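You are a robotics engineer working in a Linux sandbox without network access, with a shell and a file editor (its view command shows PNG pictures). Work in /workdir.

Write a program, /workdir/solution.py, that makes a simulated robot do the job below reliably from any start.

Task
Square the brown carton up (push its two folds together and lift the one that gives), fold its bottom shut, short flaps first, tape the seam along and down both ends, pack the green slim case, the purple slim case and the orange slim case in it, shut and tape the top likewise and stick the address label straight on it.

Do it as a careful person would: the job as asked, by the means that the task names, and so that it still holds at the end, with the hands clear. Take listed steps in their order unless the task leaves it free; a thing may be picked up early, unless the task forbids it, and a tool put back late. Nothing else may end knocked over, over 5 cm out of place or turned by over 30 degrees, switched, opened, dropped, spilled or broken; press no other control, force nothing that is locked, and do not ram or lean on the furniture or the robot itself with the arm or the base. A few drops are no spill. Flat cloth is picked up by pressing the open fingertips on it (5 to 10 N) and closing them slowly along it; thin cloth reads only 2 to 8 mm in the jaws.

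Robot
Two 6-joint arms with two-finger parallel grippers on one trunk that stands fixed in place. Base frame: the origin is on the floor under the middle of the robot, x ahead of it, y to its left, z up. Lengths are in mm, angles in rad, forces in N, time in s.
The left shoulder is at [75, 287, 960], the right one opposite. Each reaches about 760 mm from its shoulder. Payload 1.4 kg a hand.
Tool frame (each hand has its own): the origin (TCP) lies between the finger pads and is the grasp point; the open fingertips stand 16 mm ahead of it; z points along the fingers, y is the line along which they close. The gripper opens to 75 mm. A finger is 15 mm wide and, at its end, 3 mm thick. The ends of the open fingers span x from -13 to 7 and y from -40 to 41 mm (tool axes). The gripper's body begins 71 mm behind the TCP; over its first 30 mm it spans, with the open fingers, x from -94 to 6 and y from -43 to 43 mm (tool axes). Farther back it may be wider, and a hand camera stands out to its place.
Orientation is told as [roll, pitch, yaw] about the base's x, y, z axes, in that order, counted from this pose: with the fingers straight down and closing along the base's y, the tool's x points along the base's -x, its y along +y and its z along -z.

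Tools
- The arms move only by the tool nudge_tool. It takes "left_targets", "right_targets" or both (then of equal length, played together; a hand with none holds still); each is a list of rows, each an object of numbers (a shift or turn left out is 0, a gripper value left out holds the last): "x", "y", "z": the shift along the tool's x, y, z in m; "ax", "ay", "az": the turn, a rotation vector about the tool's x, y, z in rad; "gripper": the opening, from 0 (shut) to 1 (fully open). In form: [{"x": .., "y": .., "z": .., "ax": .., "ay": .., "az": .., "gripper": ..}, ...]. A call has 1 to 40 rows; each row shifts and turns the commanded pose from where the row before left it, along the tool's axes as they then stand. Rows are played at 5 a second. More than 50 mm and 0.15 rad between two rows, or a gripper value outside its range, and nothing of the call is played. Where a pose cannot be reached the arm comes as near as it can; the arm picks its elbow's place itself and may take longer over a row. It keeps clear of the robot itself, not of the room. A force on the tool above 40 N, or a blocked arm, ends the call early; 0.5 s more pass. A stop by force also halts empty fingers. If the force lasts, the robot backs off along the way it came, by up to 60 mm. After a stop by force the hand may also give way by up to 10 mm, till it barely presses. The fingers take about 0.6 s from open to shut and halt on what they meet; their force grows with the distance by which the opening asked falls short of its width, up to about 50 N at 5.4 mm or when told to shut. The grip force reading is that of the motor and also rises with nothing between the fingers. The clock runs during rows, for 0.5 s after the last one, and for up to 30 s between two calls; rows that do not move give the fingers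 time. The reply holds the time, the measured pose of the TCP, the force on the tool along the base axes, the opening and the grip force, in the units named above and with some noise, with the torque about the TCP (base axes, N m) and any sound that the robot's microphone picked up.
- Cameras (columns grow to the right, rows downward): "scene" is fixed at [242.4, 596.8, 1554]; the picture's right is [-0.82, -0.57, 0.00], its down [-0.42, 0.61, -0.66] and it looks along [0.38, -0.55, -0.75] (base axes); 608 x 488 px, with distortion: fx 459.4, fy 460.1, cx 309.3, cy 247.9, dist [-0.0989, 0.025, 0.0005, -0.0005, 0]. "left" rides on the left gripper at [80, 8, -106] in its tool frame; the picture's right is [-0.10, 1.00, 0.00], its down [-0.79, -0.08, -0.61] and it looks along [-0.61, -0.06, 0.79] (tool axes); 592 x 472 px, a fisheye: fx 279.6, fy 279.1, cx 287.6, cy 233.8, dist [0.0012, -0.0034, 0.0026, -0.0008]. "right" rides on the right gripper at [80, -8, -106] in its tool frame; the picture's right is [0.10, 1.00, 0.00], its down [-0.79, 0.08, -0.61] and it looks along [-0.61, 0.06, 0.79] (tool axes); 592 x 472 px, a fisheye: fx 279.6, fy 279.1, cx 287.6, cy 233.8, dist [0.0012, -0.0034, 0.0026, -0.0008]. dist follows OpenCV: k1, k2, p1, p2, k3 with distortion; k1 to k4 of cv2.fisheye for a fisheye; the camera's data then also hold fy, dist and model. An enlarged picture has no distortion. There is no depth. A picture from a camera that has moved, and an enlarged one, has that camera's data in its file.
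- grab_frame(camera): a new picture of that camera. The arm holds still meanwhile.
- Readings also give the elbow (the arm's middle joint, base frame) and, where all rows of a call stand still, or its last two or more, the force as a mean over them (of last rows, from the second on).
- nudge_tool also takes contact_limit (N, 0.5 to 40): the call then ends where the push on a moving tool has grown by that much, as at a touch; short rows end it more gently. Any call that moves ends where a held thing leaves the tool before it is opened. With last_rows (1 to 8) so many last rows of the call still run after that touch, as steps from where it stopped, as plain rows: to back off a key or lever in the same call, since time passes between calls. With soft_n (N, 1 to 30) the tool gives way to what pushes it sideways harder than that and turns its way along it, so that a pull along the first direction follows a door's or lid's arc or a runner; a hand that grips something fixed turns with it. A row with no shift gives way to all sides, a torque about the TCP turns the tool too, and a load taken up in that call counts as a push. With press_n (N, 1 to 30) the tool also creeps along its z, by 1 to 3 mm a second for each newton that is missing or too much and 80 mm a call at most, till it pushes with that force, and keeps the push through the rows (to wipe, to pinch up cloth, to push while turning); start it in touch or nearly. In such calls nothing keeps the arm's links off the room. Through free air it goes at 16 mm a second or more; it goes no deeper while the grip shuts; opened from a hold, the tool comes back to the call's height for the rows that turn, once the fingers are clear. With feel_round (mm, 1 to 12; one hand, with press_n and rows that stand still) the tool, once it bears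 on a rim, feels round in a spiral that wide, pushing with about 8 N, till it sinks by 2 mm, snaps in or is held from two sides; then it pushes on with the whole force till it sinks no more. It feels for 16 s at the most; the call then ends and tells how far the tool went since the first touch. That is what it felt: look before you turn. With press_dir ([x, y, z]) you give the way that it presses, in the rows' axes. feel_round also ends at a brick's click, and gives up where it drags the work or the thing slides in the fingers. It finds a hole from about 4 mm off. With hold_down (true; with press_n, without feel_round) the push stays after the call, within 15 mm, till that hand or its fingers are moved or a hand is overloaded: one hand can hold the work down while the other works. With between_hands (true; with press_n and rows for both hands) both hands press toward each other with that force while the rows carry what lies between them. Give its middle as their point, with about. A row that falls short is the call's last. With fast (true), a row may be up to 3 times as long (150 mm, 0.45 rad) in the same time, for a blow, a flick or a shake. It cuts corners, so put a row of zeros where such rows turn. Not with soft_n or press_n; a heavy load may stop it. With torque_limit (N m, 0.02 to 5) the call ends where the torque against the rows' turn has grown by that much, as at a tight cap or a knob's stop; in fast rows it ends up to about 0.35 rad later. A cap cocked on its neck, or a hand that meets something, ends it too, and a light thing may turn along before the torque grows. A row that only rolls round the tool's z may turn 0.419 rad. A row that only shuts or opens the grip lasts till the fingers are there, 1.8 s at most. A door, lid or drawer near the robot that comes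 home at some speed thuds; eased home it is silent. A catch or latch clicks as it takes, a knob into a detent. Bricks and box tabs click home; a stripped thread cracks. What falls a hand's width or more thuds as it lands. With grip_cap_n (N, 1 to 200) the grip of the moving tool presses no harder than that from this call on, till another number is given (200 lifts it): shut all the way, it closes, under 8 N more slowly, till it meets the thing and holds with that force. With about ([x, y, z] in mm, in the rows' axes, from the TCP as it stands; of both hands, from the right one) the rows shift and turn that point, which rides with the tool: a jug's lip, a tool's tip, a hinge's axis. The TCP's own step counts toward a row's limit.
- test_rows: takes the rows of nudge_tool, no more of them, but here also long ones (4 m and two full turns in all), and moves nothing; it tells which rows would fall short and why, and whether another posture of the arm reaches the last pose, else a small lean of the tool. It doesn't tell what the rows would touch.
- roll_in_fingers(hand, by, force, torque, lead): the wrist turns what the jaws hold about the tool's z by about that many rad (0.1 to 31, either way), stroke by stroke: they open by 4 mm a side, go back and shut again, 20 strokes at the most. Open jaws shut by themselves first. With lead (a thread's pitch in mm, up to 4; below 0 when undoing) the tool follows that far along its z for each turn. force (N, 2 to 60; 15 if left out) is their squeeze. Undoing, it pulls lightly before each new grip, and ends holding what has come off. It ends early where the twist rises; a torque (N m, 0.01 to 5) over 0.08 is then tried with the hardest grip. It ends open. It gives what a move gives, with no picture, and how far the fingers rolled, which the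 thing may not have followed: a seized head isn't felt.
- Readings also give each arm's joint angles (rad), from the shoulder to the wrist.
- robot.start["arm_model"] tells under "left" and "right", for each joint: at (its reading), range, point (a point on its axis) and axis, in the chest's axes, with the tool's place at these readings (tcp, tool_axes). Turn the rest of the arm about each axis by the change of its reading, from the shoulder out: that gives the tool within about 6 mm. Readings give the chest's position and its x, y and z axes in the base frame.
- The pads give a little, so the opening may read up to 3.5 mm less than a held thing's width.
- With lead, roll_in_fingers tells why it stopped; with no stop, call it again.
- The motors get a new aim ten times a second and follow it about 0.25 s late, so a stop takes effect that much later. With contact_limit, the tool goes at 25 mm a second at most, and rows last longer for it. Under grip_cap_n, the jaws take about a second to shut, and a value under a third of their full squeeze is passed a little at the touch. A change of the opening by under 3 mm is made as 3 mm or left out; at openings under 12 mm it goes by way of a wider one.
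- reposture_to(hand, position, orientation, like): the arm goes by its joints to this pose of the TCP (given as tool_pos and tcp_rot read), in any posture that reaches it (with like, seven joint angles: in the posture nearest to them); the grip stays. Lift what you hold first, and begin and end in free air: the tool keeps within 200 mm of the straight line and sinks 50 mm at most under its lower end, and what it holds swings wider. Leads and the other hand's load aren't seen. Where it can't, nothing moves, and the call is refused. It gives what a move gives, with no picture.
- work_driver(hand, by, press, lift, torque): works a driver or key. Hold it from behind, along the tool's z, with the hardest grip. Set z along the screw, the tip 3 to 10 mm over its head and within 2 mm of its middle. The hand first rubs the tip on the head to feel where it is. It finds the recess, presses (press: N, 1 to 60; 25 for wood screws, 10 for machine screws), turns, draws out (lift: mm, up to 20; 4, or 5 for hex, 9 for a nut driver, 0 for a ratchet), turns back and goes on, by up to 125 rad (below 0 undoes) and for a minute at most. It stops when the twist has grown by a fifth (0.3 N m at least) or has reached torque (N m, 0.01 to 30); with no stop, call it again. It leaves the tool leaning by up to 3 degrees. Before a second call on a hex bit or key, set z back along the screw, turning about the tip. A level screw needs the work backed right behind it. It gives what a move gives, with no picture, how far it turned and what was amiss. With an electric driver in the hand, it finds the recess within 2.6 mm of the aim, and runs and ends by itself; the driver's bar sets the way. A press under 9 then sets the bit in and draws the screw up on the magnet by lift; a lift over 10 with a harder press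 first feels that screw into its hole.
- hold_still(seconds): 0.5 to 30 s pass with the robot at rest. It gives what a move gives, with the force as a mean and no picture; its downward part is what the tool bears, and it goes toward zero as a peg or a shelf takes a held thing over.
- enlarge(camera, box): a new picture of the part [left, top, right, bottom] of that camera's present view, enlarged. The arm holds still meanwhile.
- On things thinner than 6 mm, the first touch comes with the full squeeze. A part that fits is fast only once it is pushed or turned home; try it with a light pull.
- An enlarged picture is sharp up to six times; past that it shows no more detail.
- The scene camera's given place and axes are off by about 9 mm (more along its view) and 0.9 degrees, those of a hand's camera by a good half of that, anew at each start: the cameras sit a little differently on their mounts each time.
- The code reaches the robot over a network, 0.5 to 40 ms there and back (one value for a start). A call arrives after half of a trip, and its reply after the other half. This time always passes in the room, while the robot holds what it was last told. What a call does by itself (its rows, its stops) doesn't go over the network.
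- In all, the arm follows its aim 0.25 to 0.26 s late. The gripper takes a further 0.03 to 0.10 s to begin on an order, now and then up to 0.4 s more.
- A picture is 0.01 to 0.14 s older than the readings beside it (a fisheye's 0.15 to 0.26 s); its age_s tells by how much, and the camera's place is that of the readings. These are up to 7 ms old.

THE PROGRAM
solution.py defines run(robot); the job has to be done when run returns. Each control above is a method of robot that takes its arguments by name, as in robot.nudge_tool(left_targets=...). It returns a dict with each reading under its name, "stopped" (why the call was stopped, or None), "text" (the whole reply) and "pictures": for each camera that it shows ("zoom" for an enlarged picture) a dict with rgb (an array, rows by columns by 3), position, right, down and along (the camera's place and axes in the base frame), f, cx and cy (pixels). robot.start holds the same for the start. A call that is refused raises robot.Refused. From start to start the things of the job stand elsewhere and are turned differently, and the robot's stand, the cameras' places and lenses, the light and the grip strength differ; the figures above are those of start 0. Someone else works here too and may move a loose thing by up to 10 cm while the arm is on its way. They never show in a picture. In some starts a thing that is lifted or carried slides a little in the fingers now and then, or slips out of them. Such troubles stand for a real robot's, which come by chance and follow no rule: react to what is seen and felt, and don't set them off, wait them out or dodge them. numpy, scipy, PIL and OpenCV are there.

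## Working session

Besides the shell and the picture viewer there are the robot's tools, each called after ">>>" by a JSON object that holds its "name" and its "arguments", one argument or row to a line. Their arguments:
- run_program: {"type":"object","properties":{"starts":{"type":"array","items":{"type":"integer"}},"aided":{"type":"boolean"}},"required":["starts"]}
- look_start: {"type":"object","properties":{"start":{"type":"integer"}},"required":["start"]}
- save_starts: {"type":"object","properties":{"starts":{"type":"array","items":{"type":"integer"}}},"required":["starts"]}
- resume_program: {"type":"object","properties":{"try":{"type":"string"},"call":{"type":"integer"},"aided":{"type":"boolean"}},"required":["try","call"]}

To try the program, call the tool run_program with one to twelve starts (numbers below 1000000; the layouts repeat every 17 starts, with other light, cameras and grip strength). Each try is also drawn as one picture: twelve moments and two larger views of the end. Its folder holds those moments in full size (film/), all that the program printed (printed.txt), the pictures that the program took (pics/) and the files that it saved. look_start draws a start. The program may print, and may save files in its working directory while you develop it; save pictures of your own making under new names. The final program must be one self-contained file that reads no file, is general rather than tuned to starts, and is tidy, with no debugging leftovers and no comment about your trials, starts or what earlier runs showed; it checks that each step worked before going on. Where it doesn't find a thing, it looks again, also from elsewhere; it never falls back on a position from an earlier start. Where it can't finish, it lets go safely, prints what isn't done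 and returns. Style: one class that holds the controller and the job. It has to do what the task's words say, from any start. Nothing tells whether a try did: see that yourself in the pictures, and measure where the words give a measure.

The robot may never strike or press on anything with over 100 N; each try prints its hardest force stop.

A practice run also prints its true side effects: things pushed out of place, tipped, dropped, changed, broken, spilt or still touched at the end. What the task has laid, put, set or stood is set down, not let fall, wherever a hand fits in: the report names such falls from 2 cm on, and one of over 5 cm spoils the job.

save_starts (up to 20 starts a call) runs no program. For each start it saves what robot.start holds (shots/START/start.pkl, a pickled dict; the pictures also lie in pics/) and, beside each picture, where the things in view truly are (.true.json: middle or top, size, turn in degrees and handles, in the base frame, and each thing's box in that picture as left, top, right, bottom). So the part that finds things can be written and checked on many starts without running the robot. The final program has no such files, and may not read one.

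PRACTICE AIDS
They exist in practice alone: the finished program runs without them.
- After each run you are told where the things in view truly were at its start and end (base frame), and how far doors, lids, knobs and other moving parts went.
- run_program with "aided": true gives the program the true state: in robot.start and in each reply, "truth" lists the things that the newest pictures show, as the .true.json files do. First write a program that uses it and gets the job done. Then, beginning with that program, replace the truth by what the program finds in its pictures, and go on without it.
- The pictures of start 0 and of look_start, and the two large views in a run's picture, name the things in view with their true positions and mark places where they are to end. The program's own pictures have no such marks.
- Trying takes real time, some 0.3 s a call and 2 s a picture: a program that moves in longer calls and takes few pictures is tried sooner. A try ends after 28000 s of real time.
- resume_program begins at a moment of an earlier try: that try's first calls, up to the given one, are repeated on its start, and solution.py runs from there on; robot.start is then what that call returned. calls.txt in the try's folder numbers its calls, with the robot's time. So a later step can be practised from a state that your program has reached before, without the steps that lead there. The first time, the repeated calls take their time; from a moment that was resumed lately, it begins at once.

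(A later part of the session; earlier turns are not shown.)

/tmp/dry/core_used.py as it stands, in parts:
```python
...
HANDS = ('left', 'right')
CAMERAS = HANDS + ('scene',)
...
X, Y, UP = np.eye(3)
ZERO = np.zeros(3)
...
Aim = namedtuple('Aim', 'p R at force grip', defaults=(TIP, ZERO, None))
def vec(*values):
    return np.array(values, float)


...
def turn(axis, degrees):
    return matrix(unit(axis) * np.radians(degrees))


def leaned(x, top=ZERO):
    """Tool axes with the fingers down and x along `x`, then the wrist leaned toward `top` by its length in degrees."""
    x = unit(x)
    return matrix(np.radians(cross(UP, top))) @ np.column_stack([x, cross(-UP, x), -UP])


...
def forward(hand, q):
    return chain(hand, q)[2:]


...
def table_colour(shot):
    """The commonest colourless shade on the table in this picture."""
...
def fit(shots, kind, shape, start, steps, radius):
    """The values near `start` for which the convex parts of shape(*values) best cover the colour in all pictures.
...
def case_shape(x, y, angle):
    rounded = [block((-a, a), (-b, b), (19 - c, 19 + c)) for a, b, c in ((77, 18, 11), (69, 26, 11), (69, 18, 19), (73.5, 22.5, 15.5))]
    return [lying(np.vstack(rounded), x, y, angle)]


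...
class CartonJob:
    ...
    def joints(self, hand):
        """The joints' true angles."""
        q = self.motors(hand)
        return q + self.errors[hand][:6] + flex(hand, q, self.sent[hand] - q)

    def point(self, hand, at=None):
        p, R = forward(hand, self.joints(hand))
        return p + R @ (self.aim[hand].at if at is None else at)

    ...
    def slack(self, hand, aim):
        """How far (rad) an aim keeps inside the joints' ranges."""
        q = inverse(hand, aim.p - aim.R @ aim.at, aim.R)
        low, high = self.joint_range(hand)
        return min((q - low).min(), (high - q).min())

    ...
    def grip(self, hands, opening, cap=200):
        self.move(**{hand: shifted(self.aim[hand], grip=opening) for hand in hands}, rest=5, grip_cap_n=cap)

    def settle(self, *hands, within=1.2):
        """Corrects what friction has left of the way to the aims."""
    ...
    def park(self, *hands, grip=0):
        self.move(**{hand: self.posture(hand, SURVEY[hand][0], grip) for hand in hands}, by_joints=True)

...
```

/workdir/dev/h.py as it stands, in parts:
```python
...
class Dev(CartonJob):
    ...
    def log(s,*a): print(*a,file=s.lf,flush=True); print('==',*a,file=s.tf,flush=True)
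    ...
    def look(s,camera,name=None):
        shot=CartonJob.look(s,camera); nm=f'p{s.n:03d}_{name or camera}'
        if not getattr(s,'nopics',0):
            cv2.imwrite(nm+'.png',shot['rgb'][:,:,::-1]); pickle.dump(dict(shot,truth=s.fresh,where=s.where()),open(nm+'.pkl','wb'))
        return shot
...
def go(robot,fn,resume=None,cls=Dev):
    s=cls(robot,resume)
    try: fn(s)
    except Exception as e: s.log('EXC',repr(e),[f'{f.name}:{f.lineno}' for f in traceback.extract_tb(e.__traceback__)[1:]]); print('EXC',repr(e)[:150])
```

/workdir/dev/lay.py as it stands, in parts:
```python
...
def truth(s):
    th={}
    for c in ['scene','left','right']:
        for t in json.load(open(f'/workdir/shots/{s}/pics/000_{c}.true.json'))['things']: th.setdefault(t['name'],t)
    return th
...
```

>>> {"name": "resume_program", "arguments": {
  "try": "066_start9",
  "call": 52,
  "aided": true
}}

```text
start 9: the program ran to its end; ended at 144 s after 31 calls; force stops 0; side effects: none; picture: runs/067_start9/film.png
truly, at the start (base frame, mm): brown carton middle [520.0, 156.0, 742.0], turned -117.0 degrees; green slim case middle [353.0, -253.0, 759.0], turned -96.0 degrees; brown carton inside top [480.0, 176.0, 828.0], turned -117.0 degrees; purple slim case middle [445.0, -263.0, 759.0], turned -79.0 degrees; orange slim case middle [582.0, -227.0, 759.0], turned -90.0 degrees; address label middle [727.0, -215.0, 815.0], turned -111.0 degrees; brown carton back bottom flap middle [358.0, 48.0, 752.0], turned to 0.0 degrees (shut 90.0, open 0.0); brown carton right bottom flap middle [350.0, 24.0, 745.0], turned to -0.0 degrees (shut 90.0, open 0.0); brown carton back wall middle [441.0, 5.0, 752.0], turned to 178.0 degrees (shut 90.0,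 open 0.0); brown carton right wall middle [429.0, -17.0, 745.0], turned to 2.0 degrees (shut 90.0, open 0.0); brown carton front bottom flap middle [436.0, 199.0, 742.0], turned to 0.0 degrees (shut 90.0, open 0.0); brown carton left bottom flap middle [451.0, 220.0, 749.0], turned to 0.0 degrees (shut 90.0, open 0.0); brown carton back top flap middle [524.0, -38.0, 752.0], turned to 0.0 degrees (shut 90.0, open 0.0); brown carton left wall middle [531.0, 178.0, 749.0], turned to 2.0 degrees (shut 90.0, open 0.0); brown carton front top flap middle [603.0, 113.0, 742.0], turned to 0.0 degrees (shut 90.0, open 0.0); brown carton left top flap middle [611.0, 137.0, 749.0], turned to 0.0 degrees (shut 90.0, open 0.0)
truly, at the end (base frame, mm): brown carton middle [550.0, 145.0, 742.0], turned -119.0 degrees; green slim case middle [353.0, -253.0, 759.0], turned -96.0 degrees; brown carton inside top [511.0, 166.0, 828.0], turned -119.0 degrees; purple slim case middle [445.0, -263.0, 759.0], turned -79.0 degrees; orange slim case middle [582.0, -227.0, 759.0], turned -90.0 degrees; address label middle [727.0, -215.0, 815.0], turned -111.0 degrees; brown carton left bottom flap middle [483.0, 210.0, 749.0], turned to 0.0 degrees (shut 90.0, open 0.0); brown carton front bottom flap middle [467.0, 189.0, 742.0], turned to 0.0 degrees (shut 90.0, open 0.0); brown carton right bottom flap middle [378.0, 16.0, 745.0], turned to -0.1 degrees (shut 90.0, open 0.0); brown carton right wall middle [456.0, -27.0, 745.0], turned to 2.0 degrees (shut 90.0, open 0.0); brown carton back wall middle [469.0, -5.0, 752.0], turned to 178.0 degrees (shut 90.0, open 0.0); brown carton back bottom flap middle [386.0, 40.0, 751.0], turned to 0.4 degrees (shut 90.0, open 0.0); brown carton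 right top flap middle [536.0, -70.0, 745.0], turned to 0.0 degrees (shut 90.0, open 0.0); brown carton back top flap middle [551.0, -50.0, 752.0], turned to 0.0 degrees (shut 90.0, open 0.0)
truly, parts that move: brown carton back bottom flap turns from 90 (shut) to 0 (open) degrees: 0 at the start, 0 to 0.4 on the way, 0.4 at the end; brown carton right bottom flap turns from 90 (shut) to 0 (open) degrees: -0 at the start, -0.1 to -0 on the way, -0.1 at the end; brown carton back wall turns from 90 (shut) to 0 (open) degrees: 178 at the start, 178 to 178 on the way, 178 at the end; brown carton right wall turns from 90 (shut) to 0 (open) degrees: 2 at the start, 2 to 2 on the way, 2 at the end; brown carton front bottom flap turns from 90 (shut) to 0 (open) degrees: 0 at the start, 0 to 0 on the way, 0 at the end; brown carton left bottom flap turns from 90 (shut) to 0 (open) degrees: 0 at the start, 0 to 0 on the way, 0 at the end; brown carton back top flap turns from 90 (shut) to 0 (open) degrees: 0 at the start, 0 to 0 on the way, 0 at the end; brown carton left wall turns from 90 (shut) to 0 (open) degrees: 2 at the start, 2 to 2 on the way, 2 at the end
```

```bash
cd /workdir; dev/L
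```

```text
--- 067_start9
seen [464.2 74.2 -27.8 -2.7] truth [481.4 80.3] -27.0
seen [463. 76. -27.4 -2. ] truth [480.4 79.3] -27.0
left [0,195,0] z -0.14004772758062245 tip beyond edge: seen -17.2 truth -28.0
seen [468.9 71.1 -29.6 -3.9] truth [486.5 76.4] -30.0
left [-136,0,0] z -2.615590725660809 tip beyond edge: seen -6.7 truth 6.1
seen [492. 65.2 -28.5 -3.4] truth [508.8 70.7] -29.0
right [-136,0,0] z -3.66427709184336 tip beyond edge: seen 15.6 truth 27.2
```

```bash
cd /workdir; grep -v "park" runs/067_start9/trace.txt | cut -c1-120
```

```text
== seen [464.2  74.2 -27.8  -2.7] truth [481.4  80.3] -27.0
#60 t97 main:15 l p[562,261,808] e[-2,-3,1] r[0,-5,0] F[0,0,0] g0 m-0.26
#61 t98 main:15 l p[567,261,740] e[3,-3,0] r[0,-4,0] F[0,0,-3] g0 m-0.26
#62 t101 main:16 l p[554,232,748] e[6,-1,6] r[0,-2,0] F[0,0,-1] g0 m-0.10
#63 t104 main:16 l p[560,257,810] e[0,1,0] r[0,-5,0] F[0,0,0] g0 m-0.26
== seen [463.   76.  -27.4  -2. ] truth [480.4  79.3] -27.0
== left [0,195,0] z -0.14004772758062245 tip beyond edge: seen -17.2 truth -28.0
#68 t114 main:15 l p[342,184,808] e[0,0,0] r[0,0,0] F[0,0,0] g0 m0.62
#69 t115 main:15 l p[329,189,737] e[-13,5,-4] r[2,2,0] F[1,0,-2] g0 m0.62
#70 t118 main:16 l p[373,170,741] e[0,3,2] r[1,0,0] F[0,-1,-2] g0 m0.59
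#71 t121 main:16 l p[351,183,806] e[0,4,-2] r[1,0,0] F[0,-1,1] g0 m0.61
== seen [468.9  71.1 -29.6  -3.9] truth [486.5  76.4] -30.0
== left [-136,0,0] z -2.615590725660809 tip beyond edge: seen -6.7 truth 6.1
#76 t131 main:15 r p[310,115,806] e[-3,1,0] r[17,18,49] F[1,0,0] g0 m-1.11
#77 t133 main:15 r p[305,111,736] e[-8,-3,-3] r[17,20,48] F[1,0,-2] g0 m-1.11
#78 t135 main:16 r p[334,98,737] e[-9,2,-1] r[18,17,45] F[1,-1,1] g0 m-1.03
#79 t138 main:16 r p[320,107,797] e[-2,-2,-9] r[17,19,47] F[1,-1,3] g0 m-1.08
== seen [492.   65.2 -28.5  -3.4] truth [508.8  70.7] -29.0
== right [-136,0,0] z -3.66427709184336 tip beyond edge: seen 15.6 truth 27.2
```

View /workdir/runs/067_start9/film.png

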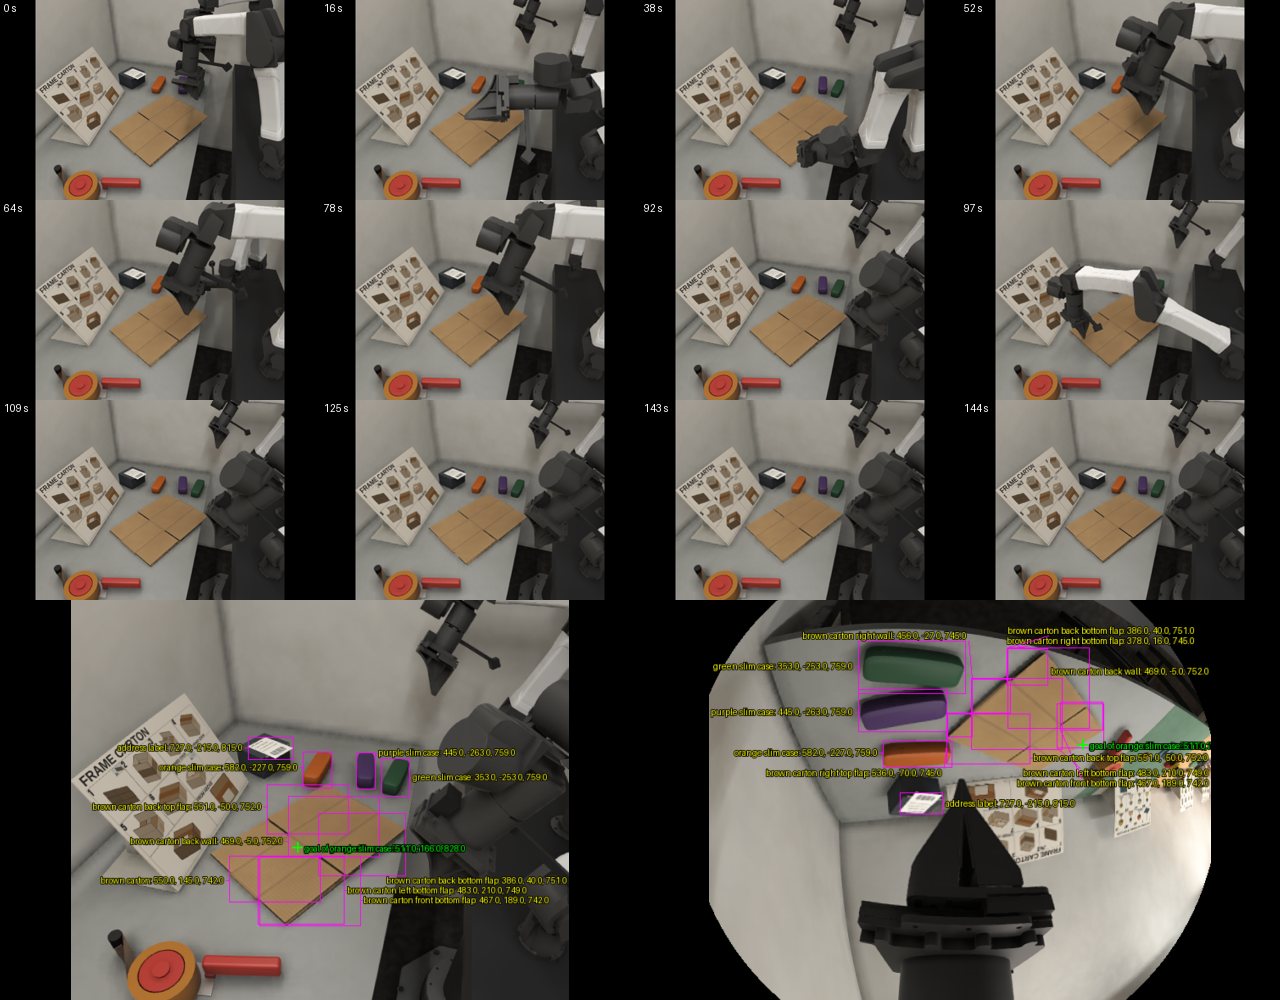

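```bash
cd /workdir
cat > solution.py <<'E'
import sys; sys.path.insert(0,'/workdir/dev')
from h import *
def main(s):
    s.park(*HANDS); S=[s.look(c) for c in CAMERAS]; tb={x['camera']:table_colour(x) for x in S}; nm='green slim case'
    def see(g):
        S=[dict(s.look(c),table=tb[c]) for c in CAMERAS]
        x,q=fit(S,'green',lambda x,y,a,z:[p+UP*z for p in case_shape(x,y,a)],(*g,-4),(6,6,4,3),130); t=s.truth[nm]
        s.log('seen',x,'minus truth',x[:2]-t['centre'][:2],'q%.2f'%q); return x
    x=see((335,-259,-96))
    for h,yaws in(('right',(-96,-40,20,60)),('left',(60,-30,-90,-130))):
        def at(p,yaw,g=None): return Aim(p,leaned(-turn(UP,yaw)@X),ZERO,grip=g)
        if h=='right': yaws=(84,130,60,10)
        p=vec(x[0],x[1],762); y0=(x[2]-yaws[0]+90)%180-90+yaws[0]
        s.go(h,at(p+UP*90,y0,75),by_joints=True); s.go(h,at(p,y0)); s.settle(h); s.grip([h],0,20); s.go(h,at(p+UP*70,y0))
        A=[];b=[]
        for y in yaws:
            s.go(h,at(vec(350,0,830),y),rest=2); s.look(h); P,R=forward(h,s.joints(h)); d=vec(*s.truth[nm]['centre'])-P
            s.log(h,y,'truth-model',d,'tool',d@R,'m%.2f'%s.slack(h,s.aim[h])); A.append(np.hstack([np.eye(2),R[:2,:1]])); b.append(d[:2])
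        s.log('  model-truth',-np.linalg.lstsq(np.vstack(A),np.hstack(b),rcond=None)[0])
        s.go(h,at(vec(430,50,830),10),at(vec(430,50,772),10),step=10); P=s.point(h); s.grip([h],75); s.go(h,at(vec(430,50,860),10)); s.park(h); x=see((430,50,10)); s.log('set at',P)
def run(robot): go(robot,main,('066_start9',52))
E
sed -i 's/yaws=(84,130,60,10)/yaws=(84,100,40,-20)/' solution.py
```

```text
(no output)
```

>>> {"name": "resume_program", "arguments": {
  "try": "066_start9",
  "call": 52,
  "aided": true
}}

```text
start 9: the program ran to its end; ended at 168 s after 53 calls; force stops 0; side effects: none; picture: runs/068_start9/film.png
truly, at the start (base frame, mm): brown carton middle [520.0, 156.0, 742.0], turned -117.0 degrees; green slim case middle [353.0, -253.0, 759.0], turned -96.0 degrees; brown carton inside top [480.0, 176.0, 828.0], turned -117.0 degrees; purple slim case middle [445.0, -263.0, 759.0], turned -79.0 degrees; orange slim case middle [582.0, -227.0, 759.0], turned -90.0 degrees; address label middle [727.0, -215.0, 815.0], turned -111.0 degrees; brown carton back bottom flap middle [358.0, 48.0, 752.0], turned to 0.0 degrees (shut 90.0, open 0.0); brown carton right bottom flap middle [350.0, 24.0, 745.0], turned to -0.0 degrees (shut 90.0, open 0.0); brown carton back wall middle [441.0, 5.0, 752.0], turned to 178.0 degrees (shut 90.0, open 0.0); brown carton right wall middle [429.0, -17.0, 745.0], turned to 2.0 degrees (shut 90.0, open 0.0); brown carton front bottom flap middle [436.0, 199.0, 742.0], turned to 0.0 degrees (shut 90.0, open 0.0); brown carton left bottom flap middle [451.0, 220.0, 749.0], turned to 0.0 degrees (shut 90.0, open 0.0); brown carton back top flap middle [524.0, -38.0, 752.0], turned to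 0.0 degrees (shut 90.0, open 0.0); brown carton left wall middle [531.0, 178.0, 749.0], turned to 2.0 degrees (shut 90.0, open 0.0); brown carton front top flap middle [603.0, 113.0, 742.0], turned to 0.0 degrees (shut 90.0, open 0.0); brown carton left top flap middle [611.0, 137.0, 749.0], turned to 0.0 degrees (shut 90.0, open 0.0)
truly, at the end (base frame, mm): brown carton middle [523.0, 155.0, 742.0], turned -118.0 degrees; green slim case middle [454.0, 62.0, 772.0], turned -168.0 degrees; brown carton inside top [484.0, 176.0, 828.0], turned -118.0 degrees; purple slim case middle [445.0, -263.0, 759.0], turned -79.0 degrees; orange slim case middle [582.0, -227.0, 759.0], turned -90.0 degrees; address label middle [727.0, -215.0, 815.0], turned -111.0 degrees; brown carton left bottom flap middle [456.0, 219.0, 749.0], turned to 0.0 degrees (shut 90.0, open 0.0); brown carton front bottom flap middle [440.0, 199.0, 742.0], turned to 0.0 degrees (shut 90.0, open 0.0); brown carton right wall middle [431.0, -17.0, 745.0], turned to 2.0 degrees (shut 90.0, open 0.0); brown carton right bottom flap middle [352.0, 25.0, 745.0], turned to -0.0 degrees (shut 90.0, open 0.0); brown carton back wall middle [443.0, 5.0, 752.0], turned to 178.0 degrees (shut 90.0, open 0.0); brown carton right top flap middle [511.0, -60.0, 745.0], turned to -0.0 degrees (shut 90.0, open 0.0); brown carton back bottom flap middle [361.0, 49.0, 751.0], turned to 0.4 degrees (shut 90.0, open 0.0); brown carton back top flap middle [526.0, -39.0, 752.0], turned to 0.0 degrees (shut 90.0, open 0.0); brown carton left wall middle [535.0, 177.0, 749.0], turned to 2.0 degrees (shut 90.0, open 0.0)
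truly, parts that move: brown carton back bottom flap turns from 90 (shut) to 0 (open) degrees: 0 at the start, 0 to 0.4 on the way, 0.4 at the end; brown carton right bottom flap turns from 90 (shut) to 0 (open) degrees: -0 at the start, -0 to -0 on the way, -0 at the end; brown carton back wall turns from 90 (shut) to 0 (open) degrees: 178 at the start, 178 to 178 on the way, 178 at the end; brown carton right wall turns from 90 (shut) to 0 (open) degrees: 2 at the start, 2 to 2 on the way, 2 at the end; brown carton front bottom flap turns from 90 (shut) to 0 (open) degrees: 0 at the start, 0 to 0 on the way, 0 at the end; brown carton left bottom flap turns from 90 (shut) to 0 (open) degrees: 0 at the start, 0 to 0 on the way, 0 at the end; brown carton back top flap turns from 90 (shut) to 0 (open) degrees: 0 at the start, 0 to 0 on the way, 0 at the end; brown carton left wall turns from 90 (shut) to 0 (open) degrees: 2 at the start, 2 to 2 on the way, 2 at the end
```

```bash
cd /workdir; dev/L
```

```text
--- 068_start9
seen [ 333.9 -254.5 -95.8 -1. ] minus truth [-19.1 -1.5] q0.92
right 84 truth-model [14.1 3.5 0.2] tool [ -4.9 -13.7 -0.2] m0.51
right 100 truth-model [14. 2.6 -0.8] tool [ -0.1 -14.2 0.5] m0.53
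right 40 truth-model [12.8 3.1 -0.1] tool [-11.9 -5.8 0.1] m0.48
right -20 truth-model [14.2 3.4 -0.2] tool [-12.2 8. -0.1] m0.56
 model-truth [-13.9 -3.3 -0.3]
seen [425.5 50.8 9. 9.7] minus truth [-16.5 -3.2] q0.74
set at [429.6 54.7 775.7]
left 60 truth-model [17. 9.3 4.9] tool [-16.8 -10. -4.4] m0.22
left -30 truth-model [19.8 1.6 4.9] tool [-16.4 11.4 -4.3] m0.45
left -90 truth-model [13. -2.2 3.9] tool [-2.1 13. -3.8] m0.48
left -130 truth-model [ 9.5 -0.7 4.1] tool [ 5.7 7.7 -4. ] m0.56
 model-truth [-13.7 -4.2 6.4]
seen [439. 56.8 11.8 8.7] minus truth [-15. -5.2] q0.76
set at [434.2 55.3 772.4]
```

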